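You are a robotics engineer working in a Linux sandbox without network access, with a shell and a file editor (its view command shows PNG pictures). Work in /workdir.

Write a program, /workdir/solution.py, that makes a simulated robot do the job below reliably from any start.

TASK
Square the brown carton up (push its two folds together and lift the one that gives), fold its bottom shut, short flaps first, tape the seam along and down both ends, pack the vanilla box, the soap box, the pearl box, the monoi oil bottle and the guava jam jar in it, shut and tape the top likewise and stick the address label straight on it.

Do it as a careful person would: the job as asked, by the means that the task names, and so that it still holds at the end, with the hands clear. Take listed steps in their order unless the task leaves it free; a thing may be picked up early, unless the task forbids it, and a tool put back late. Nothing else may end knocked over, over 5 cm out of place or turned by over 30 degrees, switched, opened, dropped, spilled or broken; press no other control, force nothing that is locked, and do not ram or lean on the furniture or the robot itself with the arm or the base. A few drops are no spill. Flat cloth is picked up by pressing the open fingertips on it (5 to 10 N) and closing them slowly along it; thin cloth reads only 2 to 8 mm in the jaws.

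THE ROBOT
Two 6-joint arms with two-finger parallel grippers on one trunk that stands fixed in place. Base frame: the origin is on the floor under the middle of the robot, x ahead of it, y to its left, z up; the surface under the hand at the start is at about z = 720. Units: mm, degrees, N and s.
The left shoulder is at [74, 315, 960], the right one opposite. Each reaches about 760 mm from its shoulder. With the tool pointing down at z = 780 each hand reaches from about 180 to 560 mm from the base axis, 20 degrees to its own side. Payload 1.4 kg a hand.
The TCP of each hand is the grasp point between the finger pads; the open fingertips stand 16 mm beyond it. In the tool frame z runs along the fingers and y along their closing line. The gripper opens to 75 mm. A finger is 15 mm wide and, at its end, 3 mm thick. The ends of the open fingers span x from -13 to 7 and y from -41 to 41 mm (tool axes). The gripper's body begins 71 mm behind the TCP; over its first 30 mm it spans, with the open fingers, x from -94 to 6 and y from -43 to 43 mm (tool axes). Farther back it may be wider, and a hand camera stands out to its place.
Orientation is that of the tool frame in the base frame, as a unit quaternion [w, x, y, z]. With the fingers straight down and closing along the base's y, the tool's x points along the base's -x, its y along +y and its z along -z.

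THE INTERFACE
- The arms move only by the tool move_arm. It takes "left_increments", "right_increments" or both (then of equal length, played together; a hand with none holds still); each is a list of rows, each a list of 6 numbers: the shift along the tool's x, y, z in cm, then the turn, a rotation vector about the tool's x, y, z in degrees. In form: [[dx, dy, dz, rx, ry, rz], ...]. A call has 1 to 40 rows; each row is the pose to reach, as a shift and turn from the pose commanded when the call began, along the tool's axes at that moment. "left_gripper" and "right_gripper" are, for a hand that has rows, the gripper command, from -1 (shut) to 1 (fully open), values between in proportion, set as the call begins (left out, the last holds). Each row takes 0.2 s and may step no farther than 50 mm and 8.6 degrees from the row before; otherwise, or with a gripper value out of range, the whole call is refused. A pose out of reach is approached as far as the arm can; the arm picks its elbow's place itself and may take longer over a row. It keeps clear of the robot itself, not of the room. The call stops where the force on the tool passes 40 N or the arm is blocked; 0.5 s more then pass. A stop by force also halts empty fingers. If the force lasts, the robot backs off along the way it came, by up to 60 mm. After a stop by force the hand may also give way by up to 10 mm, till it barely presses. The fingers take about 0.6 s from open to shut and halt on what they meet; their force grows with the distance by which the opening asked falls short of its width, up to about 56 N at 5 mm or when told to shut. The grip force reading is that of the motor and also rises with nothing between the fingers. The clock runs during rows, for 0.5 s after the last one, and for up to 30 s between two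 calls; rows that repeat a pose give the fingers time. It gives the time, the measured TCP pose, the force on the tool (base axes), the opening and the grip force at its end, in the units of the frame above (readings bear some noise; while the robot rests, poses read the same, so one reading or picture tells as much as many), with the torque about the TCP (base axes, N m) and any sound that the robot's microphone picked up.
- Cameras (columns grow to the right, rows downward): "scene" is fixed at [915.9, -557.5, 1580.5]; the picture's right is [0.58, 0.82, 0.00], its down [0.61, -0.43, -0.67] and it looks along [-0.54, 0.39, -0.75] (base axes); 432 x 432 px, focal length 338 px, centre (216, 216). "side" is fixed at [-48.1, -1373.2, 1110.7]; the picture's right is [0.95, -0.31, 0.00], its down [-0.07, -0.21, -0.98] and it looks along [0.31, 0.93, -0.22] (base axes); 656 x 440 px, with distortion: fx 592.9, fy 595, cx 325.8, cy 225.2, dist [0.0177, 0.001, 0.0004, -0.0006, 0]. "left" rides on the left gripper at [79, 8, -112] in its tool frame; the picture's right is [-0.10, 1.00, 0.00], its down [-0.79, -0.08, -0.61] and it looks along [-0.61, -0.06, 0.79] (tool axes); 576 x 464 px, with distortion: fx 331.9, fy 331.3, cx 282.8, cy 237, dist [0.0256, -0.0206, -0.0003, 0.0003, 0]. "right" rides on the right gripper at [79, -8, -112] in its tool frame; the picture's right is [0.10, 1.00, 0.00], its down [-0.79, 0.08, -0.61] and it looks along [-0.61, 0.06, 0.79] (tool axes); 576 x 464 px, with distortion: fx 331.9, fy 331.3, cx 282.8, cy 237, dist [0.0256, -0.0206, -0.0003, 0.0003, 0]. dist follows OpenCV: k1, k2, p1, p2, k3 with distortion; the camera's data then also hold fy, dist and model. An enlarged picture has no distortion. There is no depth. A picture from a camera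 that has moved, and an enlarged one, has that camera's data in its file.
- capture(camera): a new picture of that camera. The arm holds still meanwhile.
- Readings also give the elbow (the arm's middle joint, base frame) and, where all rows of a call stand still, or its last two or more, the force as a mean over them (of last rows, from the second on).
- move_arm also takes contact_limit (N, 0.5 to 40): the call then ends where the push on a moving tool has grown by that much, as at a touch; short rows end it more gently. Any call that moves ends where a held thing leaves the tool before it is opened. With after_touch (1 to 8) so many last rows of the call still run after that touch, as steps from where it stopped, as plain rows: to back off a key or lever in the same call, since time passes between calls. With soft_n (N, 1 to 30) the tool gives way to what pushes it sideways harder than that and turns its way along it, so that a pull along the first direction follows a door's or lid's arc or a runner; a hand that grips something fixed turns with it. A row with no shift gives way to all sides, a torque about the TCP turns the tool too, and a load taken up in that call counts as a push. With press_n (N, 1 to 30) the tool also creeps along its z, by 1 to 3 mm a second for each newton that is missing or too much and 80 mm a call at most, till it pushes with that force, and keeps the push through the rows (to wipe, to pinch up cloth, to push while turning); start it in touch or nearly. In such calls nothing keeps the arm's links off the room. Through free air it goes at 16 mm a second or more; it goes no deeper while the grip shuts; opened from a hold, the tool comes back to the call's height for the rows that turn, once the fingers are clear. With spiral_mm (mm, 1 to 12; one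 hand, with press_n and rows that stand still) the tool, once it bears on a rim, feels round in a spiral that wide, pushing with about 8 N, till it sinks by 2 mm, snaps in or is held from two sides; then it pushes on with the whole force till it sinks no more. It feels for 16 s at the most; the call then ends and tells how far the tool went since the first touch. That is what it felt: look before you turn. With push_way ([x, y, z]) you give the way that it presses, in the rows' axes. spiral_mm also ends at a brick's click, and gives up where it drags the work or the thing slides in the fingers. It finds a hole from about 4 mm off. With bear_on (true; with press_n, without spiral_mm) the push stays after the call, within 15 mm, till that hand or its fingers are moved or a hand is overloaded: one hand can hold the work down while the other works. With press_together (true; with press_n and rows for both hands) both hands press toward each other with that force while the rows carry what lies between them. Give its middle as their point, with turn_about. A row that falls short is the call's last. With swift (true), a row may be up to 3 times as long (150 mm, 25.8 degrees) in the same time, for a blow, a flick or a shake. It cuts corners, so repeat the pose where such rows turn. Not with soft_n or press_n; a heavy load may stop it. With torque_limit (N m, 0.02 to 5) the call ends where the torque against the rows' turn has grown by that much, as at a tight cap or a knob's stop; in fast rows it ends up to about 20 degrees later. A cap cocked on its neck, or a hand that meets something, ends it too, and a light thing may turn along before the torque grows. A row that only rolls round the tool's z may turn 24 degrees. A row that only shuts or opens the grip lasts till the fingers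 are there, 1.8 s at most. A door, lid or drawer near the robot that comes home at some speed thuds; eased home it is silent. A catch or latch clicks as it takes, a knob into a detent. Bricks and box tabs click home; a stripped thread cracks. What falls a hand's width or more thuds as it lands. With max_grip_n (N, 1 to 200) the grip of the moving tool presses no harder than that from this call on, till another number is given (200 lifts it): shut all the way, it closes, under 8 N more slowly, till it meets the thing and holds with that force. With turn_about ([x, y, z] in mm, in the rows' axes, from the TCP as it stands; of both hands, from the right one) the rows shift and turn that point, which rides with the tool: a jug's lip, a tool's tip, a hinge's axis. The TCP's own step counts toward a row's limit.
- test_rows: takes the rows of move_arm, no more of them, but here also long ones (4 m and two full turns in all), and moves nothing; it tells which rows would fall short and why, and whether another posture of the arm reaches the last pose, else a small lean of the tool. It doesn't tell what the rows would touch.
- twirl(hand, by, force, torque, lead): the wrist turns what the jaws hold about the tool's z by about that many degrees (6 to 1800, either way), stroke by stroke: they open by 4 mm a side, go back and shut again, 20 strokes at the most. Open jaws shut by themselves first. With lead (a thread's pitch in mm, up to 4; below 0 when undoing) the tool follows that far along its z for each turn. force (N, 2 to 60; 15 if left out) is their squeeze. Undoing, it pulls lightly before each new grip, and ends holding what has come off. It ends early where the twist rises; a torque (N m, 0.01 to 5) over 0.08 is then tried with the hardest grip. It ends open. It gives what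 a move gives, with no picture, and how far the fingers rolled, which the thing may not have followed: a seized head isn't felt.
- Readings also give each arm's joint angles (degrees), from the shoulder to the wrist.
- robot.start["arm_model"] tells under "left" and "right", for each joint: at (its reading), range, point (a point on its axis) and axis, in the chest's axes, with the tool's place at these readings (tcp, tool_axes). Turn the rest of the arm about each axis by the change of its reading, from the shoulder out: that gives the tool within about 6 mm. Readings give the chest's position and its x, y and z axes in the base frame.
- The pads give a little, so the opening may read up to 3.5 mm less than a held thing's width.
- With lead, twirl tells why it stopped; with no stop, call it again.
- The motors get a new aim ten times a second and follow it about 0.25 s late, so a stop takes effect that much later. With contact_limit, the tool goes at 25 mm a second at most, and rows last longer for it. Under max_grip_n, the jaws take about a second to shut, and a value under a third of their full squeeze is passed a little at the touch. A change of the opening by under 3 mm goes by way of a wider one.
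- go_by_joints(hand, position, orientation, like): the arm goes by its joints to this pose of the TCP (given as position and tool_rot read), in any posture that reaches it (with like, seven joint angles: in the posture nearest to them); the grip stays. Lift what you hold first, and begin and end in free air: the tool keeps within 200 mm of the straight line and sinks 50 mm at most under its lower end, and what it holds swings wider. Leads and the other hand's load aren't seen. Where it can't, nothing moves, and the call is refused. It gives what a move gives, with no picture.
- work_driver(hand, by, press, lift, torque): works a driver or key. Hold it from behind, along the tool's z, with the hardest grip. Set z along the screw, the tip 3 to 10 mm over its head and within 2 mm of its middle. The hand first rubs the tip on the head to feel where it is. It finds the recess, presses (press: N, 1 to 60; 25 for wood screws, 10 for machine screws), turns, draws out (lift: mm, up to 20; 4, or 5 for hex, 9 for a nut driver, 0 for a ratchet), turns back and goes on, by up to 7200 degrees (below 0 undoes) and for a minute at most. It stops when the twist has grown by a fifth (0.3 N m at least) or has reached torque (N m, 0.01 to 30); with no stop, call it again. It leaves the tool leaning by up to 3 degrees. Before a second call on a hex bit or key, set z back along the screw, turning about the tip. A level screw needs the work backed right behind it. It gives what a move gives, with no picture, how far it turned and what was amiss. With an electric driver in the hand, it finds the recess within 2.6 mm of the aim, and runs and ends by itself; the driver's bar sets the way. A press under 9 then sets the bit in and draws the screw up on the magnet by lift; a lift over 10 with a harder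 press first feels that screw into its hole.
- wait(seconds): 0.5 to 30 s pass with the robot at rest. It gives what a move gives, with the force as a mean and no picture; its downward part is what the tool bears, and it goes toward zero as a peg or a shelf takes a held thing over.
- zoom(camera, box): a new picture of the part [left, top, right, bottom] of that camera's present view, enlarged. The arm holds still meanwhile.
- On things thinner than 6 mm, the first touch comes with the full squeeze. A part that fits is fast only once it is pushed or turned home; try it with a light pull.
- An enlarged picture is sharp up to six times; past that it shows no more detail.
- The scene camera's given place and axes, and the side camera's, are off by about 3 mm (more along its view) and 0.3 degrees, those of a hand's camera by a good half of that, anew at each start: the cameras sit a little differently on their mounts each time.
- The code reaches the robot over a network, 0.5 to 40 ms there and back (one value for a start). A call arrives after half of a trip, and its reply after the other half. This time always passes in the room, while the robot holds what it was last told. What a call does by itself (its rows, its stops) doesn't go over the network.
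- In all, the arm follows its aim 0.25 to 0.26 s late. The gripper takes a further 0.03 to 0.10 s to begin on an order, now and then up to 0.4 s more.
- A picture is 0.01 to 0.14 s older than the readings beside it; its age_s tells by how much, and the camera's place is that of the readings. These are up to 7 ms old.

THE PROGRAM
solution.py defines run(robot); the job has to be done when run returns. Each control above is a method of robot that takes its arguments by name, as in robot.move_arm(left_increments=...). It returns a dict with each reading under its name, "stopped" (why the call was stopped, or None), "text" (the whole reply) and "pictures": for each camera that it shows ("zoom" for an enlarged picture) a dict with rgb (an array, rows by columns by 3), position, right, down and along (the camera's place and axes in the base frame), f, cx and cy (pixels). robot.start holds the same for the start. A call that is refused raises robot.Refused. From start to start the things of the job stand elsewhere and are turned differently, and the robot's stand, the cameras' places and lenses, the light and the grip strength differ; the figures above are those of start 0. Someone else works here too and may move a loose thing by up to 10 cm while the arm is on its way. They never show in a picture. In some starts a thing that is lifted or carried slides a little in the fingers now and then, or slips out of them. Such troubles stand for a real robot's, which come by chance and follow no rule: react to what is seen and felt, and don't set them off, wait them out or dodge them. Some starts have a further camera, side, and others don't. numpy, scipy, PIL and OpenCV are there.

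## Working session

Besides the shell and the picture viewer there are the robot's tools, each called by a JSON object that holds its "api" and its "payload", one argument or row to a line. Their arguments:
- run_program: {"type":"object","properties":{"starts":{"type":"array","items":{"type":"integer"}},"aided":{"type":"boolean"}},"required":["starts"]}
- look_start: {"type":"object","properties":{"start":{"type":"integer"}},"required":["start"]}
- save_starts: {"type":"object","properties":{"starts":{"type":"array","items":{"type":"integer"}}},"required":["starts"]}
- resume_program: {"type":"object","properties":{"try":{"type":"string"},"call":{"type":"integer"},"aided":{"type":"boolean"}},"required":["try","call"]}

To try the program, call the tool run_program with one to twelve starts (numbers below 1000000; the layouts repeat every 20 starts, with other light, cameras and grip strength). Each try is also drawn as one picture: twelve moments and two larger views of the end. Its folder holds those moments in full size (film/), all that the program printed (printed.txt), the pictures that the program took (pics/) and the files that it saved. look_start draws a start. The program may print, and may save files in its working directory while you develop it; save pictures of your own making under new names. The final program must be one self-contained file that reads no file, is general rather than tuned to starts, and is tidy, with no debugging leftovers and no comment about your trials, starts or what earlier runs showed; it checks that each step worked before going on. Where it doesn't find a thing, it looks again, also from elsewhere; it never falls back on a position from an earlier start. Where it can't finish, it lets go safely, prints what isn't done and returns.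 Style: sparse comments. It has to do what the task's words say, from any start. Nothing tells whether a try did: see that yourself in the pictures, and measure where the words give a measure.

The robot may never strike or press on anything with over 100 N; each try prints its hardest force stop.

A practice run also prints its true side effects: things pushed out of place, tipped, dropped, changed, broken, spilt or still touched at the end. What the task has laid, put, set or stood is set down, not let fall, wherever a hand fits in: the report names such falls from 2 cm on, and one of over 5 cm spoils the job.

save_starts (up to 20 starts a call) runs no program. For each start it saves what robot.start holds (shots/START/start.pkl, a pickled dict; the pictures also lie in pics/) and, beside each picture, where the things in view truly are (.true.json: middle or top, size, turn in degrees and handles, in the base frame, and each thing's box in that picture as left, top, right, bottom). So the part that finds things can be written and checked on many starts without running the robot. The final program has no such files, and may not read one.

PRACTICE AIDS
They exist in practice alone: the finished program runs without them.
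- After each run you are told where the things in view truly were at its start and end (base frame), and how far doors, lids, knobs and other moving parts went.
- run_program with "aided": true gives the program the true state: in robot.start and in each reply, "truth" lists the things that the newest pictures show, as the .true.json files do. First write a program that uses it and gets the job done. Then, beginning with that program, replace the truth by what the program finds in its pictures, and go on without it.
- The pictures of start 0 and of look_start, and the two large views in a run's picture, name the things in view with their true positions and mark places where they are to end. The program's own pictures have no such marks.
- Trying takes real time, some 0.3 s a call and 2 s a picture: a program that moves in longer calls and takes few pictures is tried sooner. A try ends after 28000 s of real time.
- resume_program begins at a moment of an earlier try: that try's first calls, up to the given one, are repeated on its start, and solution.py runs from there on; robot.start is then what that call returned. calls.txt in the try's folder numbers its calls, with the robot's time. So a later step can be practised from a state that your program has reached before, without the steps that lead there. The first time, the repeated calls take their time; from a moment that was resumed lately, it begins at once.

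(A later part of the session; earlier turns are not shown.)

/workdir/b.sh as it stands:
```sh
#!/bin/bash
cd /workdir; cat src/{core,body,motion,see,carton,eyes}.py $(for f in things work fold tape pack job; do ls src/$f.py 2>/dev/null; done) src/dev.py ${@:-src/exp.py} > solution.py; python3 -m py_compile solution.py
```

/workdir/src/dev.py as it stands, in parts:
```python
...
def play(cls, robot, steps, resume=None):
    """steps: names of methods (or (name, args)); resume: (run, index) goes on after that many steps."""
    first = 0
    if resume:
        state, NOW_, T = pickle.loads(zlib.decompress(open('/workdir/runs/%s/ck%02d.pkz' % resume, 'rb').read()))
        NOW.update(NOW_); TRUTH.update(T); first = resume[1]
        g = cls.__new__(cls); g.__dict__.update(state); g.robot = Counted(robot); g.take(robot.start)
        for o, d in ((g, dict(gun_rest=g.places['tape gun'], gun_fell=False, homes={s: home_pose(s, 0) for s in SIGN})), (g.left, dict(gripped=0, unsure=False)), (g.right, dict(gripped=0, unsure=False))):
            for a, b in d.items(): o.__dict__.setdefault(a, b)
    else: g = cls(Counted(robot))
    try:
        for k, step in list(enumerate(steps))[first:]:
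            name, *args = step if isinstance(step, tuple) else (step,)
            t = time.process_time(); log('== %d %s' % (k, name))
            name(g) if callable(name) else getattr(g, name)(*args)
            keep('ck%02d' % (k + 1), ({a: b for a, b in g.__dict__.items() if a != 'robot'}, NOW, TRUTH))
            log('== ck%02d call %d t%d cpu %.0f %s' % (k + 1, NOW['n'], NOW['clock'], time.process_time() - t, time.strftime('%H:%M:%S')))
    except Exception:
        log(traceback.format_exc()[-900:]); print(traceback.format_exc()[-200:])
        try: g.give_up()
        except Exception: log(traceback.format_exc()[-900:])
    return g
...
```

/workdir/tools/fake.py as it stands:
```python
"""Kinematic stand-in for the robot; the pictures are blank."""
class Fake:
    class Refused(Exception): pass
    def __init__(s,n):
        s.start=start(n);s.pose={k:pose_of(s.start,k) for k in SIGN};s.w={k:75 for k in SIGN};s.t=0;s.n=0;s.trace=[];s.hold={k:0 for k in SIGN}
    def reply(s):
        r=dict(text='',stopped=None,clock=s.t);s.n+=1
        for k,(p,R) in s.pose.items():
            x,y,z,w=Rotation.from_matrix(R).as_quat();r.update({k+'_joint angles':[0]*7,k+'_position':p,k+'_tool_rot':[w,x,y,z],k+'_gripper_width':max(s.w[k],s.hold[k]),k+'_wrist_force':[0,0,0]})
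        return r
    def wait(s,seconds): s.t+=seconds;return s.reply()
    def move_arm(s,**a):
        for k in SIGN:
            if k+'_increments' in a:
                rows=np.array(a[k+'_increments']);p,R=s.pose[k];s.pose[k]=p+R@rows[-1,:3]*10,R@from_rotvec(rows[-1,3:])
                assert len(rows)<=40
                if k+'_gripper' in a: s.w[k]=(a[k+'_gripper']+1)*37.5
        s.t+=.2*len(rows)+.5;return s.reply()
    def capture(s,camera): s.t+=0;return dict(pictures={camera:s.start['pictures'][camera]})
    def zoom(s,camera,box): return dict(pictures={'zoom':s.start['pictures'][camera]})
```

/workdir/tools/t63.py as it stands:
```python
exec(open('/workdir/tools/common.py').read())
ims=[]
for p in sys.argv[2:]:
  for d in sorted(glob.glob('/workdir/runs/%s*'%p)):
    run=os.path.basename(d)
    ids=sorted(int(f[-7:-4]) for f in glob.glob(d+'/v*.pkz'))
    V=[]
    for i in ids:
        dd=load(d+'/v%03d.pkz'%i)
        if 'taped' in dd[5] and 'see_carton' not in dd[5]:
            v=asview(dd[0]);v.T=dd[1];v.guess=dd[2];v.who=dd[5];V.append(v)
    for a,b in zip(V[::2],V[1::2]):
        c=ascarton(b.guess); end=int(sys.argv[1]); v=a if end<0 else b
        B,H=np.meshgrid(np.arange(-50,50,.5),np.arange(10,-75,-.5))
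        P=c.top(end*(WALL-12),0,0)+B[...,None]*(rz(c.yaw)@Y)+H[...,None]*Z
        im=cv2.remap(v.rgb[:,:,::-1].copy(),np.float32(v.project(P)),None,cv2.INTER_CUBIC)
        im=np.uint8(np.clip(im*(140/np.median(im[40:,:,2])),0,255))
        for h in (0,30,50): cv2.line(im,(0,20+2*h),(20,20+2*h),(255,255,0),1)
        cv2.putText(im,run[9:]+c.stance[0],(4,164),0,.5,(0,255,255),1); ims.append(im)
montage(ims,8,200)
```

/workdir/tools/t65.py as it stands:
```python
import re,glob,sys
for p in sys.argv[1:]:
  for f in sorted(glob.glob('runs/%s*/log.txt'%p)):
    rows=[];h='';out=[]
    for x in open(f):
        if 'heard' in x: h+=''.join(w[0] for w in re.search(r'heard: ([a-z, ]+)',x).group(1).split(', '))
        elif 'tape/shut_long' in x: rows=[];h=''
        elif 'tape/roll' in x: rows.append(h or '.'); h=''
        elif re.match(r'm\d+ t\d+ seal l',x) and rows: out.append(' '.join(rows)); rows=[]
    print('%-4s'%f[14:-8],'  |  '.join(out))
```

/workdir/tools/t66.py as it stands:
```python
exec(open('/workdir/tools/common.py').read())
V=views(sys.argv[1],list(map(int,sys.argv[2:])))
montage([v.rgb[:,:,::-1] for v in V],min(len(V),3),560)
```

```bash
cd /workdir
sed -i "s/dict(gun_rest=g.places\['tape gun'\], gun_fell=False,/dict(heard='', gun_rest=g.places['tape gun'], gun_fell=False,/" src/dev.py && ./b.sh && timeout 400 python3 tools/t20.py '[12]' 2>&1 | tail -30 | cut -c1-200
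```

```text
# 12 edge 310 526,164,4 ?tape567,-239,2 0.40
   to_taping 420,-80,5 cpu0 drag420,-80,5:35
   seal TROUBLE the seam is not taped from end to end beside(-90,46):4
   t922 calls 444 cpu 7
```

```bash
cd /workdir && grep -n "text" tools/t20.py tools/t21.py tools/fake*.py 2>/dev/null | cut -c1-200; grep -n "taped" tools/t20.py | cut -c1-200
```

```text
tools/fake.py:7:        r=dict(text='',stopped=None,clock=s.t);s.n+=1
15:    def taped(s): s.home();return True
```

```bash
cd /workdir && sed -i "s/r=dict(text='',/r=dict(text='heard: rip',/" tools/fake.py && timeout 400 python3 tools/t20.py '[12]' 2>&1 | tail -30 | cut -c1-200
```

```text
# 12 edge 310 526,164,4 ?tape567,-239,2 0.40
   to_taping 420,-80,5 cpu0 drag420,-80,5:35
   seal 421,-80,5 cpu1 beside(-90,46):4
   pack_all 430,100,-30 cpu1 drag425,50,-110:23 drag430,100,-30:61 pack(9,0):-172 restage mono355,330,6
   to_short 405,0,-90 cpu0 drag405,0,-90:104
   to_taping 440,-80,10 cpu2 drag422,-40,-40:65 drag440,-80,10:76
   t779 calls 393 cpu 8
```

{"api": "run_program", "payload": {
  "starts": [112,113,114,115,116,117,118,119,103,104,107,108],
  "aided": true
}}

```text
start 112: the program ran to its end; ended at 1127 s after 673 calls; force stops 0; side effects: none; picture: runs/080_start112/film.png
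truly, at the start (base frame, mm): brown carton middle [526.0, 164.0, 722.0], turned -86.0 degrees; vanilla box middle [695.0, -404.0, 733.0], turned -11.0 degrees; brown carton inside top [476.0, 161.0, 808.0], turned -86.0 degrees; soap box middle [402.0, 373.0, 734.0], turned -72.0 degrees; pearl box middle [525.0, 455.0, 737.0], turned -62.0 degrees; monoi oil bottle middle [633.0, 560.0, 759.0], turned 39.0 degrees; guava jam jar middle [458.0, 541.0, 753.0], turned 1.0 degrees; address label middle [666.0, 385.0, 795.0], turned -82.0 degrees; brown carton back bottom flap middle [438.0, -12.0, 732.0], turned to 0.0 degrees (shut 90.0, open 0.0); brown carton right bottom flap middle [445.0, -47.0, 725.0], turned to -0.0 degrees (shut 90.0, open 0.0); brown carton front bottom flap middle [427.0, 158.0, 722.0], turned to 0.0 degrees (shut 90.0, open 0.0); brown carton left bottom flap middle [429.0, 193.0, 729.0], turned to 0.0 degrees (shut 90.0, open 0.0); brown carton back wall middle [537.0, -5.0, 732.0], turned to 178.0 degrees (shut 90.0, open 0.0); brown carton right wall middle [539.0, -41.0, 725.0], turned to 2.0 degrees (shut 90.0, open 0.0); brown carton left wall middle [524.0, 199.0, 729.0], turned to 2.0 degrees (shut 90.0, open 0.0); brown carton back top flap middle [636.0, 1.0, 732.0], turned to 0.0 degrees (shut 90.0, open 0.0)
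truly, at the end (base frame, mm): brown carton middle [445.0, -175.0, 777.0], turned -172.0 degrees; vanilla box middle [379.0, -54.0, 740.0], turned -174.0 degrees; brown carton inside top [433.0, -89.0, 728.0], turned -172.0 degrees; soap box middle [500.0, -38.0, 741.0], turned 6.0 degrees; pearl box middle [504.0, -105.0, 745.0], turned -81.0 degrees; monoi oil bottle middle [436.0, -131.0, 762.0], turned -1.0 degrees; guava jam jar middle [439.0, -89.0, 756.0], turned -20.0 degrees; address label middle [426.0, -46.0, 835.0], turned -83.0 degrees; brown carton right top flap middle [351.0, -100.0, 828.0], turned to 91.8 degrees (shut 90.0, open 0.0); brown carton front top flap middle [439.0, -133.0, 833.0], turned to 90.1 degrees (shut 90.0, open 0.0); brown carton right wall middle [309.0, -107.0, 777.0], turned to 87.7 degrees (shut 90.0, open 0.0)
truly, parts that move: brown carton back bottom flap turns from 90 (shut) to 0 (open) degrees: 0 at the start, 0 to 90.3 on the way, 90 at the end; brown carton right bottom flap turns from 90 (shut) to 0 (open) degrees: -0 at the start, -0 to 148.8 on the way, 89.7 at the end; brown carton front bottom flap turns from 90 (shut) to 0 (open) degrees: 0 at the start, -2.7 to 90.3 on the way, 90 at the end; brown carton left bottom flap turns from 90 (shut) to 0 (open) degrees: 0 at the start, 0 to 150.5 on the way, 89.7 at the end; brown carton back wall turns from 90 (shut) to 0 (open) degrees: 178 at the start, 45 to 178 on the way, 92.3 at the end; brown carton right wall turns from 90 (shut) to 0 (open) degrees: 2 at the start, 2 to 135 on the way, 87.7 at the end; brown carton left wall turns from 90 (shut) to 0 (open) degrees: 2 at the start, 2 to 92.9 on the way, 87.7 at the end; brown carton back top flap turns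 from 90 (shut) to 0 (open) degrees: 0 at the start, -1 to 90.3 on the way, 90.3 at the end

start 113: the program ran to its end; ended at 1021 s after 627 calls; force stops 0; side effects: none; picture: runs/080_start113/film.png
truly, at the start (base frame, mm): brown carton middle [489.0, 162.0, 722.0], turned -92.0 degrees; vanilla box middle [442.0, -368.0, 733.0], turned 18.0 degrees; brown carton inside top [440.0, 164.0, 808.0], turned -92.0 degrees; soap box middle [390.0, 581.0, 734.0], turned -33.0 degrees; pearl box middle [418.0, 381.0, 737.0], turned -83.0 degrees; monoi oil bottle middle [298.0, 550.0, 759.0], turned 159.0 degrees; guava jam jar middle [552.0, 568.0, 753.0], turned -32.0 degrees; address label middle [603.0, 442.0, 795.0], turned -100.0 degrees; blue tape gun middle [544.0, -216.0, 749.0], turned 14.0 degrees; brown carton right bottom flap middle [388.0, -40.0, 725.0], turned to -0.0 degrees (shut 90.0, open 0.0); brown carton back bottom flap middle [385.0, -5.0, 732.0], turned to 0.0 degrees (shut 90.0, open 0.0); brown carton right wall middle [483.0, -43.0, 725.0], turned to 2.0 degrees (shut 90.0, open 0.0)
truly, at the end (base frame, mm): brown carton middle [429.0, -161.0, 777.0], turned -171.0 degrees; vanilla box middle [360.0, -34.0, 740.0], turned -171.0 degrees; brown carton inside top [416.0, -75.0, 728.0], turned -171.0 degrees; soap box middle [483.0, -23.0, 741.0], turned 8.0 degrees; pearl box middle [490.0, -93.0, 745.0], turned -81.0 degrees; monoi oil bottle middle [411.0, -122.0, 762.0], turned 119.0 degrees; guava jam jar middle [421.0, -76.0, 756.0], turned -23.0 degrees; address label middle [419.0, -34.0, 835.0], turned -83.0 degrees; red tea towel middle [455.0, -719.0, 744.0]; brown carton front top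 flap middle [423.0, -118.0, 833.0], turned to 90.1 degrees (shut 90.0, open 0.0); brown carton right top flap middle [335.0, -86.0, 829.0], turned to 90.0 degrees (shut 90.0, open 0.0)
truly, parts that move: brown carton right bottom flap turns from 90 (shut) to 0 (open) degrees: -0 at the start, -0 to 149.8 on the way, 89.7 at the end; brown carton back bottom flap turns from 90 (shut) to 0 (open) degrees: 0 at the start, 0 to 90.3 on the way, 90 at the end; brown carton right wall turns from 90 (shut) to 0 (open) degrees: 2 at the start, 2 to 135 on the way, 87.8 at the end; brown carton back wall turns from 90 (shut) to 0 (open) degrees: 178 at the start, 45 to 178 on the way, 92.2 at the end; brown carton front bottom flap turns from 90 (shut) to 0 (open) degrees: 0 at the start, -2.6 to 90.3 on the way, 90 at the end; brown carton left bottom flap turns from 90 (shut) to 0 (open) degrees: 0 at the start, 0 to 149.1 on the way, 89.7 at the end; brown carton left wall turns from 90 (shut) to 0 (open) degrees: 2 at the start, 2 to 135 on the way, 87.8 at the end; brown carton front top flap turns from 90 (shut) to 0 (open) degrees: 0 at the start, -1.7 to 90.3 on the way, 90.1 at the end

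start 114: the program ran to its end; ended at 1199 s after 727 calls; force stops 0; side effects: none; picture: runs/080_start114/film.png
truly, at the start (base frame, mm): brown carton middle [405.0, 135.0, 722.0], turned -90.0 degrees; vanilla box middle [443.0, -448.0, 733.0], turned -175.0 degrees; brown carton inside top [355.0, 135.0, 808.0], turned -90.0 degrees; soap box middle [390.0, 370.0, 734.0], turned 161.0 degrees; pearl box middle [384.0, 453.0, 737.0], turned 45.0 degrees; monoi oil bottle middle [288.0, 351.0, 759.0], turned -175.0 degrees; guava jam jar middle [378.0, 536.0, 753.0], turned 124.0 degrees; address label middle [565.0, 395.0, 795.0], turned -90.0 degrees; brown carton back bottom flap middle [306.0, -35.0, 732.0], turned to 0.0 degrees (shut 90.0, open 0.0); brown carton back wall middle [405.0, -35.0, 732.0], turned to 178.0 degrees (shut 90.0, open 0.0); brown carton front bottom flap middle [306.0, 135.0, 722.0], turned to 0.0 degrees (shut 90.0, open 0.0); brown carton left bottom flap middle [310.0, 170.0, 729.0], turned to 0.0 degrees (shut 90.0, open 0.0); brown carton left wall middle [405.0, 170.0, 729.0], turned to 2.0 degrees (shut 90.0, open 0.0); brown carton back top flap middle [504.0, -35.0, 732.0], turned to 0.0 degrees (shut 90.0, open 0.0); brown carton left top flap middle [500.0, 170.0, 729.0], turned to 0.0 degrees (shut 90.0, open 0.0); brown carton front top flap middle [504.0, 135.0, 722.0], turned to 0.0 degrees (shut 90.0, open 0.0)
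truly, at the end (base frame, mm): brown carton middle [436.0, -173.0, 777.0], turned -172.0 degrees; vanilla box middle [392.0, -47.0, 740.0], turned 8.0 degrees; brown carton inside top [423.0, -87.0, 728.0], turned -172.0 degrees; soap box middle [499.0, -38.0, 741.0], turned -172.0 degrees; pearl box middle [499.0, -105.0, 745.0], turned -171.0 degrees; monoi oil bottle middle [421.0, -125.0, 762.0], turned 178.0 degrees; guava jam jar middle [435.0, -85.0, 756.0], turned 94.0 degrees; address label middle [417.0, -58.0, 835.0], turned -88.0 degrees; blue tape gun middle [416.0, -272.0, 749.0], turned 10.0 degrees; red tea towel middle [405.0, -769.0, 744.0]; brown carton right top flap middle [344.0, -98.0, 828.0], turned to 90.9 degrees (shut 90.0, open 0.0); brown carton front top flap middle [430.0, -130.0, 833.0], turned to 90.2 degrees (shut 90.0, open 0.0); brown carton right wall middle [302.0, -104.0, 777.0], turned to 89.1 degrees (shut 90.0, open 0.0); label feeder middle [591.0, 395.0, 757.0], turned -90.0 degrees
truly, parts that move: brown carton back bottom flap turns from 90 (shut) to 0 (open) degrees: 0 at the start, 0 to 90.3 on the way, 90 at the end; brown carton back wall turns from 90 (shut) to 0 (open) degrees: 178 at the start, 45 to 178 on the way, 90.9 at the end; brown carton front bottom flap turns from 90 (shut) to 0 (open) degrees: 0 at the start, -2.3 to 90.4 on the way, 90 at the end; brown carton left bottom flap turns from 90 (shut) to 0 (open) degrees: 0 at the start, 0 to 151.4 on the way, 89.7 at the end; brown carton left wall turns from 90 (shut) to 0 (open) degrees: 2 at the start, 2 to 94.9 on the way, 89.1 at the end; brown carton back top flap turns from 90 (shut) to 0 (open) degrees: 0 at the start, -0.8 to 90.3 on the way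, 90.3 at the end; brown carton left top flap turns from 90 (shut) to 0 (open) degrees: 0 at the start, 0 to 140.3 on the way, 90 at the end; brown carton front top flap turns from 90 (shut) to 0 (open) degrees: 0 at the start, -1.8 to 90.3 on the way, 90.2 at the end

start 115: the program ran to its end; ended at 1011 s after 623 calls; force stops 0; side effects: none; picture: runs/080_start115/film.png
truly, at the start (base frame, mm): brown carton middle [347.0, 112.0, 722.0], turned -82.0 degrees; vanilla box middle [510.0, -451.0, 733.0], turned -13.0 degrees; brown carton inside top [298.0, 105.0, 808.0], turned -82.0 degrees; soap box middle [366.0, 527.0, 734.0], turned -6.0 degrees; pearl box middle [442.0, 397.0, 737.0], turned 23.0 degrees; monoi oil bottle middle [514.0, 269.0, 759.0], turned 136.0 degrees; guava jam jar middle [309.0, 413.0, 753.0], turned 110.0 degrees; address label middle [588.0, 422.0, 795.0], turned -82.0 degrees; brown carton back bottom flap middle [274.0, -70.0, 732.0], turned to 0.0 degrees (shut 90.0, open 0.0); brown carton front bottom flap middle [249.0, 98.0, 722.0], turned to 0.0 degrees (shut 90.0, open 0.0); brown carton back wall middle [372.0, -56.0, 732.0], turned to 178.0 degrees (shut 90.0, open 0.0); brown carton left bottom flap middle [248.0, 133.0, 729.0], turned to 0.0 degrees (shut 90.0, open 0.0); brown carton left wall middle [342.0, 147.0, 729.0], turned to 2.0 degrees (shut 90.0, open 0.0); brown carton back top flap middle [469.0, -42.0, 732.0], turned to 0.0 degrees (shut 90.0, open 0.0); brown carton front top flap middle [445.0, 126.0, 722.0], turned to 0.0 degrees (shut 90.0, open 0.0); brown carton left top flap middle [436.0, 161.0, 729.0], turned to 0.0 degrees (shut 90.0, open 0.0)
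truly, at the end (base frame, mm): brown carton middle [387.0, -48.0, 777.0], turned 165.0 degrees; brown carton inside top [409.0, 35.0, 728.0], turned 165.0 degrees; soap box middle [492.0, 57.0, 741.0], turned -15.0 degrees; pearl box middle [473.0, -7.0, 745.0], turned -14.0 degrees; monoi oil bottle middle [397.0, -2.0, 763.0], turned 125.0 degrees; guava jam jar middle [424.0, 34.0, 758.0], turned 70.0 degrees; address label middle [423.0, 77.0, 835.0], turned -105.0 degrees; blue tape gun middle [442.0, -256.0, 749.0], turned 6.0 degrees; red tea towel middle [405.0, -769.0, 744.0]
truly, parts that move: brown carton back bottom flap turns from 90 (shut) to 0 (open) degrees: 0 at the start, -2.5 to 90.3 on the way, 90 at the end; brown carton front bottom flap turns from 90 (shut) to 0 (open) degrees: 0 at the start, -2.8 to 90.3 on the way, 90 at the end; brown carton back wall turns from 90 (shut) to 0 (open) degrees: 178 at the start, 45 to 178 on the way, 92.2 at the end; brown carton left bottom flap turns from 90 (shut) to 0 (open) degrees: 0 at the start, 0 to 148.4 on the way, 89.7 at the end; brown carton left wall turns from 90 (shut) to 0 (open) degrees: 2 at the start, 2 to 135 on the way, 87.8 at the end; brown carton back top flap turns from 90 (shut) to 0 (open) degrees: 0 at the start, -0.8 to 90.3 on the way, 90.3 at the end; brown carton front top flap turns from 90 (shut) to 0 (open) degrees: 0 at the start, -1.4 to 90.3 on the way, 90.1 at the end; brown carton left top flap turns from 90 (shut) to 0 (open) degrees: 0 at the start, 0 to 140.3 on the way, 90 at the end

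start 116: the program ran to its end; ended at 1047 s after 661 calls; force stops 0; side effects: none; picture: runs/080_start116/film.png
truly, at the start (base frame, mm): brown carton middle [419.0, 83.0, 722.0], turned -75.0 degrees; vanilla box middle [449.0, -514.0, 733.0], turned 174.0 degrees; brown carton inside top [371.0, 71.0, 808.0], turned -75.0 degrees; soap box middle [415.0, 277.0, 734.0], turned 32.0 degrees; pearl box middle [507.0, 471.0, 737.0], turned 108.0 degrees; monoi oil bottle middle [341.0, 410.0, 759.0], turned -64.0 degrees; guava jam jar middle [327.0, 326.0, 753.0], turned 104.0 degrees; address label middle [614.0, 391.0, 795.0], turned -112.0 degrees; blue tape gun middle [474.0, -286.0, 749.0], turned 5.0 degrees; brown carton right bottom flap middle [379.0, -139.0, 725.0], turned to -0.0 degrees (shut 90.0, open 0.0); brown carton back bottom flap middle [367.0, -106.0, 732.0], turned to 0.0 degrees (shut 90.0, open 0.0); brown carton right wall middle [471.0, -115.0, 725.0], turned to 2.0 degrees (shut 90.0, open 0.0); brown carton back wall middle [462.0, -81.0, 732.0], turned to 178.0 degrees (shut 90.0, open 0.0)
truly, at the end (base frame, mm): brown carton middle [426.0, -50.0, 777.0], turned 168.0 degrees; vanilla box middle [398.0, 88.0, 740.0], turned -5.0 degrees; brown carton inside top [444.0, 35.0, 728.0], turned 168.0 degrees; soap box middle [518.0, 64.0, 741.0], turned -13.0 degrees; pearl box middle [506.0, -1.0, 745.0], turned 171.0 degrees; monoi oil bottle middle [439.0, -7.0, 762.0], turned -97.0 degrees; guava jam jar middle [454.0, 32.0, 756.0], turned 86.0 degrees; address label middle [454.0, 70.0, 835.0], turned -100.0 degrees; blue tape gun middle [465.0, -286.0, 749.0], turned 7.0 degrees
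truly, parts that move: brown carton right bottom flap turns from 90 (shut) to 0 (open) degrees: -0 at the start, -0 to 147.9 on the way, 89.7 at the end; brown carton back bottom flap turns from 90 (shut) to 0 (open) degrees: 0 at the start, 0 to 90.3 on the way, 90 at the end; brown carton right wall turns from 90 (shut) to 0 (open) degrees: 2 at the start, 2 to 135 on the way, 87.8 at the end; brown carton back wall turns from 90 (shut) to 0 (open) degrees: 178 at the start, 45 to 178 on the way, 92.2 at the end; brown carton left wall turns from 90 (shut) to 0 (open) degrees: 2 at the start, 2 to 135 on the way, 87.8 at the end; brown carton left bottom flap turns from 90 (shut) to 0 (open) degrees: 0 at the start, 0 to 147.3 on the way, 89.7 at the end; brown carton front bottom flap turns from 90 (shut) to 0 (open) degrees: 0 at the start, -2.7 to 90.3 on the way, 90 at the end; brown carton left top flap turns from 90 (shut) to 0 (open) degrees: 0 at the start, 0 to 140.2 on the way, 90 at the end

start 117: the program ran to its end; ended at 1060 s after 644 calls; force stops 0; side effects: none; picture: runs/080_start117/film.png
truly, at the start (base frame, mm): brown carton middle [455.0, 85.0, 722.0], turned -90.0 degrees; vanilla box middle [559.0, -510.0, 733.0], turned 115.0 degrees; brown carton inside top [405.0, 85.0, 808.0], turned -90.0 degrees; soap box middle [381.0, 477.0, 734.0], turned 73.0 degrees; pearl box middle [520.0, 387.0, 737.0], turned -96.0 degrees; monoi oil bottle middle [480.0, 459.0, 759.0], turned -82.0 degrees; guava jam jar middle [317.0, 262.0, 753.0], turned 155.0 degrees; address label middle [615.0, 345.0, 795.0], turned -90.0 degrees; brown carton back bottom flap middle [356.0, -85.0, 732.0], turned to 0.0 degrees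 (shut 90.0, open 0.0); brown carton left bottom flap middle [360.0, 120.0, 729.0], turned to 0.0 degrees (shut 90.0, open 0.0); brown carton front bottom flap middle [356.0, 85.0, 722.0], turned to 0.0 degrees (shut 90.0, open 0.0); brown carton right bottom flap middle [360.0, -120.0, 725.0], turned to -0.0 degrees (shut 90.0, open 0.0); brown carton left wall middle [455.0, 120.0, 729.0], turned to 2.0 degrees (shut 90.0, open 0.0); brown carton back wall middle [455.0, -85.0, 732.0], turned to 178.0 degrees (shut 90.0, open 0.0); brown carton right wall middle [455.0, -120.0, 725.0], turned to 2.0 degrees (shut 90.0, open 0.0); brown carton left top flap middle [550.0, 120.0, 729.0], turned to 0.0 degrees (shut 90.0, open 0.0)
truly, at the end (base frame, mm): brown carton middle [434.0, -207.0, 777.0], turned -177.0 degrees; vanilla box middle [391.0, -80.0, 740.0], turned 3.0 degrees; brown carton inside top [430.0, -121.0, 728.0], turned -177.0 degrees; soap box middle [497.0, -75.0, 741.0], turned 4.0 degrees; pearl box middle [494.0, -142.0, 745.0], turned 4.0 degrees; monoi oil bottle middle [415.0, -162.0, 762.0], turned -150.0 degrees; guava jam jar middle [435.0, -122.0, 756.0], turned -91.0 degrees; address label middle [432.0, -95.0, 836.0], turned -95.0 degrees; blue tape gun middle [474.0, -320.0, 749.0], turned 10.0 degrees; brown carton front top flap middle [432.0, -164.0, 833.0], turned to 90.2 degrees (shut 90.0, open 0.0); brown carton right top flap middle [348.0, -123.0, 829.0], turned to 90.0 degrees (shut 90.0, open 0.0); brown carton right wall middle [305.0, -127.0, 777.0], turned to 87.8 degrees (shut 90.0, open 0.0)
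truly, parts that move: brown carton back bottom flap turns from 90 (shut) to 0 (open) degrees: 0 at the start, 0 to 90.3 on the way, 90 at the end; brown carton left bottom flap turns from 90 (shut) to 0 (open) degrees: 0 at the start, 0 to 145.4 on the way, 89.7 at the end; brown carton front bottom flap turns from 90 (shut) to 0 (open) degrees: 0 at the start, -2.6 to 90.3 on the way, 90 at the end; brown carton right bottom flap turns from 90 (shut) to 0 (open) degrees: -0 at the start, -0 to 151 on the way, 89.7 at the end; brown carton left wall turns from 90 (shut) to 0 (open) degrees: 2 at the start, 2 to 97.3 on the way, 87.8 at the end; brown carton back wall turns from 90 (shut) to 0 (open) degrees: 178 at the start, 45 to 178 on the way, 92.2 at the end; brown carton right wall turns from 90 (shut) to 0 (open) degrees: 2 at the start, 2 to 135 on the way, 87.8 at the end; brown carton left top flap turns from 90 (shut) to 0 (open) degrees: 0 at the start, 0 to 140.3 on the way, 90 at the end

start 118: the program ran to its end; ended at 1314 s after 813 calls; force stops 0; side effects: none; picture: runs/080_start118/film.png
truly, at the start (base frame, mm): vanilla box middle [309.0, -454.0, 733.0], turned 77.0 degrees; brown carton inside top [371.0, 134.0, 808.0], turned -111.0 degrees; soap box middle [356.0, 349.0, 734.0], turned 100.0 degrees; pearl box middle [460.0, 411.0, 737.0], turned 33.0 degrees; monoi oil bottle middle [282.0, 317.0, 759.0], turned -46.0 degrees; guava jam jar middle [297.0, 518.0, 753.0], turned -67.0 degrees; address label middle [593.0, 430.0, 795.0], turned -120.0 degrees; brown carton back bottom flap middle [265.0, -8.0, 732.0], turned to 0.0 degrees (shut 90.0, open 0.0); brown carton right bottom flap middle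 [256.0, -42.0, 725.0], turned to -0.0 degrees (shut 90.0, open 0.0); brown carton back wall middle [357.0, -43.0, 732.0], turned to 178.0 degrees (shut 90.0, open 0.0); brown carton right wall middle [345.0, -76.0, 725.0], turned to 2.0 degrees (shut 90.0, open 0.0); brown carton front bottom flap middle [324.0, 151.0, 722.0], turned to 0.0 degrees (shut 90.0, open 0.0); brown carton back top flap middle [450.0, -77.0, 732.0], turned to 0.0 degrees (shut 90.0, open 0.0); brown carton right top flap middle [434.0, -109.0, 725.0], turned to -0.0 degrees (shut 90.0, open 0.0); brown carton left bottom flap middle [340.0, 183.0, 729.0], turned to 0.0 degrees (shut 90.0, open 0.0); brown carton left wall middle [429.0, 149.0, 729.0], turned to 2.0 degrees (shut 90.0, open 0.0)
truly, at the end (base frame, mm): brown carton middle [419.0, -90.0, 777.0], turned 168.0 degrees; vanilla box middle [401.0, 48.0, 740.0], turned -8.0 degrees; brown carton inside top [437.0, -5.0, 728.0], turned 168.0 degrees; soap box middle [513.0, 24.0, 741.0], turned -11.0 degrees; pearl box middle [498.0, -45.0, 745.0], turned -13.0 degrees; monoi oil bottle middle [411.0, -40.0, 762.0], turned -63.0 degrees; guava jam jar middle [443.0, -7.0, 756.0], turned -122.0 degrees; address label middle [437.0, 36.0, 835.0], turned -103.0 degrees; blue tape gun middle [417.0, -288.0, 749.0], turned 5.0 degrees; red tea towel middle [405.0, -769.0, 744.0]
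truly, parts that move: brown carton back bottom flap turns from 90 (shut) to 0 (open) degrees: 0 at the start, -2.9 to 90.3 on the way, 90 at the end; brown carton right bottom flap turns from 90 (shut) to 0 (open) degrees: -0 at the start, -0 to 153.8 on the way, 89.7 at the end; brown carton back wall turns from 90 (shut) to 0 (open) degrees: 178 at the start, 45 to 178 on the way, 91.6 at the end; brown carton right wall turns from 90 (shut) to 0 (open) degrees: 2 at the start, 2 to 135 on the way, 88.4 at the end; brown carton front bottom flap turns from 90 (shut) to 0 (open) degrees: 0 at the start, -3 to 90.3 on the way, 90 at the end; brown carton back top flap turns from 90 (shut) to 0 (open) degrees: 0 at the start, -2.9 to 90.3 on the way, 90.3 at the end; brown carton right top flap turns from 90 (shut) to 0 (open) degrees: -0 at the start, -2.4 to 151.1 on the way, 91 at the end; brown carton left bottom flap turns from 90 (shut) to 0 (open) degrees: 0 at the start, 0 to 148.3 on the way, 89.7 at the end

start 119: the program ran to its end; ended at 585 s after 336 calls; force stops 0; side effects: gift carton right is still touched; picture: runs/080_start119/film.png
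truly, at the start (base frame, mm): brown carton middle [520.0, 117.0, 722.0], turned -80.0 degrees; vanilla box middle [628.0, -448.0, 733.0], turned -26.0 degrees; brown carton inside top [471.0, 109.0, 808.0], turned -80.0 degrees; soap box middle [512.0, 307.0, 734.0], turned 75.0 degrees; pearl box middle [534.0, 437.0, 737.0], turned -109.0 degrees; monoi oil bottle middle [407.0, 263.0, 759.0], turned 103.0 degrees; guava jam jar middle [443.0, 396.0, 753.0], turned 89.0 degrees; address label middle [689.0, 418.0, 795.0], turned -89.0 degrees; brown carton left bottom flap middle [420.0, 135.0, 729.0], turned to 0.0 degrees (shut 90.0, open 0.0); brown carton back bottom flap middle [452.0, -67.0, 732.0], turned to 0.0 degrees (shut 90.0, open 0.0); brown carton front bottom flap middle [422.0, 100.0, 722.0], turned to 0.0 degrees (shut 90.0, open 0.0); brown carton right bottom flap middle [462.0, -101.0, 725.0], turned to -0.0 degrees (shut 90.0, open 0.0); brown carton left wall middle [513.0, 152.0, 729.0], turned to 2.0 degrees (shut 90.0, open 0.0); brown carton back wall middle [549.0, -50.0, 732.0], turned to 178.0 degrees (shut 90.0, open 0.0); brown carton left top flap middle [607.0, 169.0, 729.0], turned to 0.0 degrees (shut 90.0, open 0.0); brown carton right wall middle [556.0, -85.0, 725.0], turned to 2.0 degrees (shut 90.0, open 0.0)
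truly, at the end (base frame, mm): brown carton middle [284.0, -77.0, 857.0], turned -172.0 degrees; vanilla box middle [628.0, -448.0, 733.0], turned -26.0 degrees; brown carton inside top [286.0, -163.0, 908.0], turned -172.0 degrees; soap box middle [512.0, 307.0, 734.0], turned 75.0 degrees; pearl box middle [534.0, 437.0, 737.0], turned -109.0 degrees; monoi oil bottle middle [407.0, 263.0, 759.0], turned 103.0 degrees; guava jam jar middle [443.0, 396.0, 753.0], turned 89.0 degrees; address label middle [689.0, 418.0, 795.0], turned -89.0 degrees; brown carton back wall middle [302.0, -250.0, 861.0], turned to 92.3 degrees (shut 90.0, open 0.0); brown carton back bottom flap middle [285.0, -207.0, 915.0], turned to 89.0 degrees (shut 90.0, open 0.0); brown carton right bottom flap middle [207.0, -176.0, 894.0], turned to 89.8 degrees (shut 90.0, open 0.0); brown carton right wall middle [175.0, -181.0, 835.0], turned to 87.7 degrees (shut 90.0, open 0.0); brown carton back top flap middle [321.0, -248.0, 764.0], turned to 1.6 degrees (shut 90.0, open 0.0)
truly, parts that move: brown carton left bottom flap turns from 90 (shut) to 0 (open) degrees: 0 at the start, 0 to 149.9 on the way, 90.7 at the end; brown carton back bottom flap turns from 90 (shut) to 0 (open) degrees: 0 at the start, -0.3 to 90.3 on the way, 89 at the end; brown carton front bottom flap turns from 90 (shut) to 0 (open) degrees: 0 at the start, -2.6 to 90.3 on the way, 90.1 at the end; brown carton right bottom flap turns from 90 (shut) to 0 (open) degrees: -0 at the start, -0 to 145.7 on the way, 89.8 at the end; brown carton left wall turns from 90 (shut) to 0 (open) degrees: 2 at the start, 2 to 93.5 on the way, 87.7 at the end; brown carton back wall turns from 90 (shut) to 0 (open) degrees: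 178 at the start, 45 to 178 on the way, 92.3 at the end; brown carton left top flap turns from 90 (shut) to 0 (open) degrees: 0 at the start, 0 to 1.3 on the way, 1.2 at the end; brown carton right wall turns from 90 (shut) to 0 (open) degrees: 2 at the start, 2 to 135 on the way, 87.7 at the end
    r = old(self, *a, **k); after(self, r, a, k); return r
  File "solution.py", line 1332, in see_carton
    raise Trouble("the carton is not to be found")
sol.Trouble: the carton is not to be found

start 103: the program ran to its end; ended at 1053 s after 671 calls; force stops 1, the hardest at 40 N; side effects: none; picture: runs/080_start103/film.png
truly, at the start (base frame, mm): brown carton middle [491.0, 6.0, 722.0], turned -87.0 degrees; vanilla box middle [696.0, -559.0, 733.0], turned -4.0 degrees; brown carton inside top [442.0, 4.0, 808.0], turned -87.0 degrees; soap box middle [597.0, 310.0, 734.0], turned 3.0 degrees; pearl box middle [504.0, 431.0, 737.0], turned -10.0 degrees; monoi oil bottle middle [561.0, 198.0, 759.0], turned -173.0 degrees; guava jam jar middle [427.0, 403.0, 753.0], turned -156.0 degrees; address label middle [700.0, 337.0, 795.0], turned -106.0 degrees; brown carton front bottom flap middle [393.0, 2.0, 722.0], turned to 0.0 degrees (shut 90.0, open 0.0); brown carton back bottom flap middle [400.0, -168.0, 732.0], turned to 0.0 degrees (shut 90.0, open 0.0); brown carton left bottom flap middle [395.0, 37.0, 729.0], turned to 0.0 degrees (shut 90.0, open 0.0); brown carton right bottom flap middle [406.0, -203.0, 725.0], turned to -0.0 degrees (shut 90.0, open 0.0); brown carton left wall middle [490.0, 41.0, 729.0], turned to 2.0 degrees (shut 90.0, open 0.0); brown carton back wall middle [499.0, -163.0, 732.0], turned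 to 178.0 degrees (shut 90.0, open 0.0); brown carton left top flap middle [585.0, 46.0, 729.0], turned to 0.0 degrees (shut 90.0, open 0.0); brown carton front top flap middle [590.0, 11.0, 722.0], turned to 0.0 degrees (shut 90.0, open 0.0)
truly, at the end (base frame, mm): brown carton middle [481.0, -203.0, 777.0], turned 179.0 degrees; vanilla box middle [438.0, -67.0, 740.0], turned -174.0 degrees; brown carton inside top [484.0, -116.0, 728.0], turned 179.0 degrees; soap box middle [543.0, -87.0, 741.0], turned -14.0 degrees; pearl box middle [564.0, -154.0, 745.0], turned -5.0 degrees; monoi oil bottle middle [498.0, -166.0, 741.0], turned -54.0 degrees; guava jam jar middle [477.0, -118.0, 756.0], turned 179.0 degrees; address label middle [492.0, -75.0, 835.0], turned -91.0 degrees; brown carton front top flap middle [483.0, -160.0, 833.0], turned to 90.2 degrees (shut 90.0, open 0.0); brown carton right top flap middle [402.0, -113.0, 829.0], turned to 90.0 degrees (shut 90.0, open 0.0)
truly, parts that move: brown carton front bottom flap turns from 90 (shut) to 0 (open) degrees: 0 at the start, -3.5 to 90.3 on the way, 90 at the end; brown carton back bottom flap turns from 90 (shut) to 0 (open) degrees: 0 at the start, -1.5 to 90.3 on the way, 90 at the end; brown carton left bottom flap turns from 90 (shut) to 0 (open) degrees: 0 at the start, 0 to 148.7 on the way, 89.7 at the end; brown carton right bottom flap turns from 90 (shut) to 0 (open) degrees: -0 at the start, -0 to 142.9 on the way, 89.7 at the end; brown carton left wall turns from 90 (shut) to 0 (open) degrees: 2 at the start, 2 to 135 on the way, 87.8 at the end; brown carton back wall turns from 90 (shut) to 0 (open) degrees: 178 at the start, 45 to 178 on the way, 92.2 at the end; brown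 carton left top flap turns from 90 (shut) to 0 (open) degrees: 0 at the start, -4.2 to 140.3 on the way, 90 at the end; brown carton front top flap turns from 90 (shut) to 0 (open) degrees: 0 at the start, -1.3 to 90.3 on the way, 90.2 at the end

start 104: the program ran to its end; ended at 1126 s after 703 calls; force stops 0; side effects: none; picture: runs/080_start104/film.png
truly, at the start (base frame, mm): brown carton middle [505.0, -15.0, 722.0], turned -90.0 degrees; vanilla box middle [598.0, -626.0, 733.0], turned 85.0 degrees; brown carton inside top [455.0, -15.0, 808.0], turned -90.0 degrees; soap box middle [423.0, 372.0, 734.0], turned -88.0 degrees; pearl box middle [570.0, 337.0, 737.0], turned -66.0 degrees; monoi oil bottle middle [371.0, 208.0, 759.0], turned 152.0 degrees; guava jam jar middle [494.0, 256.0, 753.0], turned -117.0 degrees; address label middle [665.0, 245.0, 795.0], turned -90.0 degrees; brown carton back bottom flap middle [406.0, -185.0, 732.0], turned to 0.0 degrees (shut 90.0, open 0.0); brown carton front bottom flap middle [406.0, -15.0, 722.0], turned to 0.0 degrees (shut 90.0, open 0.0); brown carton right bottom flap middle [410.0, -220.0, 725.0], turned to -0.0 degrees (shut 90.0, open 0.0); brown carton left bottom flap middle [410.0, 20.0, 729.0], turned to 0.0 degrees (shut 90.0, open 0.0); brown carton back wall middle [505.0, -185.0, 732.0], turned to 178.0 degrees (shut 90.0, open 0.0); brown carton right wall middle [505.0, -220.0, 725.0], turned to 2.0 degrees (shut 90.0, open 0.0); brown carton left wall middle [505.0, 20.0, 729.0], turned to 2.0 degrees (shut 90.0, open 0.0); brown carton back top flap middle [604.0, -185.0, 732.0], turned to 0.0 degrees (shut 90.0, open 0.0)
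truly, at the end (base frame, mm): brown carton middle [425.0, -53.0, 777.0], turned 176.0 degrees; vanilla box middle [384.0, 81.0, 740.0], turned -3.0 degrees; brown carton inside top [430.0, 34.0, 728.0], turned 176.0 degrees; soap box middle [509.0, 68.0, 741.0], turned 176.0 degrees; pearl box middle [501.0, 1.0, 745.0], turned -2.0 degrees; monoi oil bottle middle [422.0, -9.0, 762.0], turned 88.0 degrees; guava jam jar middle [437.0, 32.0, 756.0], turned -115.0 degrees; address label middle [437.0, 73.0, 835.0], turned -94.0 degrees; blue tape gun middle [517.0, -424.0, 749.0], turned 10.0 degrees
truly, parts that move: brown carton back bottom flap turns from 90 (shut) to 0 (open) degrees: 0 at the start, -0.7 to 90.3 on the way, 90 at the end; brown carton front bottom flap turns from 90 (shut) to 0 (open) degrees: 0 at the start, -2.6 to 90.3 on the way, 90 at the end; brown carton right bottom flap turns from 90 (shut) to 0 (open) degrees: -0 at the start, -0 to 149.2 on the way, 89.7 at the end; brown carton left bottom flap turns from 90 (shut) to 0 (open) degrees: 0 at the start, 0 to 147 on the way, 89.7 at the end; brown carton back wall turns from 90 (shut) to 0 (open) degrees: 178 at the start, 45 to 178 on the way, 92.2 at the end; brown carton right wall turns from 90 (shut) to 0 (open) degrees: 2 at the start, 2 to 135 on the way, 87.8 at the end; brown carton left wall turns from 90 (shut) to 0 (open) degrees: 2 at the start, 2 to 93.6 on the way, 87.8 at the end; brown carton back top flap turns from 90 (shut) to 0 (open) degrees: 0 at the start, -2 to 90.3 on the way, 90.3 at the end

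start 107: the program ran to its end; ended at 859 s after 563 calls; force stops 0; side effects: none; picture: runs/080_start107/film.png
truly, at the start (base frame, mm): brown carton middle [508.0, 110.0, 722.0], turned -86.0 degrees; vanilla box middle [598.0, -545.0, 733.0], turned -101.0 degrees; brown carton inside top [458.0, 107.0, 808.0], turned -86.0 degrees; soap box middle [526.0, 409.0, 734.0], turned 165.0 degrees; pearl box middle [530.0, 291.0, 737.0], turned 79.0 degrees; monoi oil bottle middle [405.0, 310.0, 759.0], turned 10.0 degrees; guava jam jar middle [408.0, 381.0, 753.0], turned -163.0 degrees; address label middle [666.0, 331.0, 795.0], turned -107.0 degrees; brown carton back bottom flap middle [420.0, -66.0, 732.0], turned to 0.0 degrees (shut 90.0, open 0.0); brown carton front bottom flap middle [409.0, 104.0, 722.0], turned to 0.0 degrees (shut 90.0, open 0.0); brown carton right bottom flap middle [426.0, -101.0, 725.0], turned to -0.0 degrees (shut 90.0, open 0.0); brown carton left bottom flap middle [411.0, 139.0, 729.0], turned to 0.0 degrees (shut 90.0, open 0.0); brown carton back wall middle [519.0, -60.0, 732.0], turned to 178.0 degrees (shut 90.0, open 0.0); brown carton right wall middle [521.0, -95.0, 725.0], turned to 2.0 degrees (shut 90.0, open 0.0); brown carton left wall middle [506.0, 145.0, 729.0], turned to 2.0 degrees (shut 90.0, open 0.0); brown carton back top flap middle [617.0, -53.0, 732.0], turned to 0.0 degrees (shut 90.0, open 0.0)
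truly, at the end (base frame, mm): brown carton middle [435.0, -212.0, 778.0], turned -178.0 degrees; vanilla box middle [391.0, -81.0, 740.0], turned -176.0 degrees; brown carton inside top [432.0, -125.0, 728.0], turned -178.0 degrees; soap box middle [496.0, -78.0, 741.0], turned -177.0 degrees; pearl box middle [499.0, -149.0, 745.0], turned -177.0 degrees; monoi oil bottle middle [429.0, -165.0, 763.0], turned 37.0 degrees; guava jam jar middle [439.0, -121.0, 756.0], turned -171.0 degrees; address label middle [666.0, 331.0, 795.0], turned -107.0 degrees; brown carton front top flap middle [435.0, -213.0, 876.0], turned to -1.3 degrees (shut 90.0, open 0.0)
truly, parts that move: brown carton back bottom flap turns from 90 (shut) to 0 (open) degrees: 0 at the start, 0 to 90.3 on the way, 89.9 at the end; brown carton front bottom flap turns from 90 (shut) to 0 (open) degrees: 0 at the start, -2.6 to 90.3 on the way, 90 at the end; brown carton right bottom flap turns from 90 (shut) to 0 (open) degrees: -0 at the start, -0 to 146.1 on the way, 89.7 at the end; brown carton left bottom flap turns from 90 (shut) to 0 (open) degrees: 0 at the start, 0 to 148.8 on the way, 89.7 at the end; brown carton back wall turns from 90 (shut) to 0 (open) degrees: 178 at the start, 45 to 178 on the way, 92.2 at the end; brown carton right wall turns from 90 (shut) to 0 (open) degrees: 2 at the start, 2 to 135 on the way, 87.8 at the end; brown carton left wall turns from 90 (shut) to 0 (open) degrees: 2 at the start, 2 to 94.1 on the way, 87.8 at the end; brown carton back top flap turns from 90 (shut) to 0 (open) degrees: 0 at the start, -1.5 to 1.2 on the way, -0.7 at the end
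^^^^^^^^^^^^^^^^^^^^^^^^^^^^^^^^^^^^^^^
  File "solution.py", line 1878, in bring
    raise Trouble("the carton cannot be brought to its place")
sol.Trouble: the carton cannot be brought to its place

start 108: the program ran to its end; ended at 1026 s after 627 calls; force stops 1, the hardest at 40 N; side effects: none; picture: runs/080_start108/film.png
truly, at the start (base frame, mm): brown carton middle [493.0, 56.0, 722.0], turned -88.0 degrees; vanilla box middle [610.0, -491.0, 733.0], turned -177.0 degrees; brown carton inside top [443.0, 54.0, 808.0], turned -88.0 degrees; soap box middle [657.0, 409.0, 734.0], turned -17.0 degrees; pearl box middle [477.0, 435.0, 737.0], turned -83.0 degrees; monoi oil bottle middle [482.0, 234.0, 759.0], turned 141.0 degrees; guava jam jar middle [554.0, 322.0, 753.0], turned 82.0 degrees; address label middle [758.0, 367.0, 795.0], turned -92.0 degrees; brown carton front bottom flap middle [394.0, 52.0, 722.0], turned to 0.0 degrees (shut 90.0, open 0.0); brown carton back bottom flap middle [401.0, -117.0, 732.0], turned to 0.0 degrees (shut 90.0, open 0.0); brown carton left bottom flap middle [396.0, 88.0, 729.0], turned to 0.0 degrees (shut 90.0, open 0.0); brown carton right bottom flap middle [406.0, -152.0, 725.0], turned to -0.0 degrees (shut 90.0, open 0.0); brown carton back wall middle [500.0, -113.0, 732.0], turned to 178.0 degrees (shut 90.0, open 0.0); brown carton left wall middle [491.0, 92.0, 729.0], turned to 2.0 degrees (shut 90.0, open 0.0); brown carton right wall middle [501.0, -149.0, 725.0], turned to 2.0 degrees (shut 90.0, open 0.0); brown carton front top flap middle [592.0, 61.0, 722.0], turned to 0.0 degrees (shut 90.0, open 0.0)
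truly, at the end (base frame, mm): brown carton middle [459.0, -230.0, 777.0], turned 178.0 degrees; vanilla box middle [413.0, -93.0, 740.0], turned -3.0 degrees; brown carton inside top [463.0, -143.0, 728.0], turned 178.0 degrees; soap box middle [539.0, -104.0, 741.0], turned -2.0 degrees; pearl box middle [529.0, -176.0, 745.0], turned -95.0 degrees; monoi oil bottle middle [452.0, -185.0, 763.0], turned -138.0 degrees; guava jam jar middle [473.0, -145.0, 756.0], turned 78.0 degrees; address label middle [469.0, -104.0, 835.0], turned -92.0 degrees; brown carton front top flap middle [461.0, -187.0, 833.0], turned to 90.1 degrees (shut 90.0, open 0.0); brown carton right top flap middle [381.0, -138.0, 829.0], turned to 89.9 degrees (shut 90.0, open 0.0); brown carton right wall middle [338.0, -138.0, 777.0], turned to 87.8 degrees (shut 90.0, open 0.0)
truly, parts that move: brown carton front bottom flap turns from 90 (shut) to 0 (open) degrees: 0 at the start, -3.2 to 90.3 on the way, 90 at the end; brown carton back bottom flap turns from 90 (shut) to 0 (open) degrees: 0 at the start, -2.6 to 90.3 on the way, 90 at the end; brown carton left bottom flap turns from 90 (shut) to 0 (open) degrees: 0 at the start, 0 to 144.3 on the way, 89.7 at the end; brown carton right bottom flap turns from 90 (shut) to 0 (open) degrees: -0 at the start, -0 to 150.4 on the way, 89.7 at the end; brown carton back wall turns from 90 (shut) to 0 (open) degrees: 178 at the start, 45 to 178 on the way, 92.2 at the end; brown carton left wall turns from 90 (shut) to 0 (open) degrees: 2 at the start, 2 to 93.6 on the way, 87.8 at the end; brown carton right wall turns from 90 (shut) to 0 (open) degrees: 2 at the start, 2 to 135 on the way, 87.8 at the end; brown carton front top flap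 turns from 90 (shut) to 0 (open) degrees: 0 at the start, -1.6 to 90.3 on the way, 90.1 at the end
```

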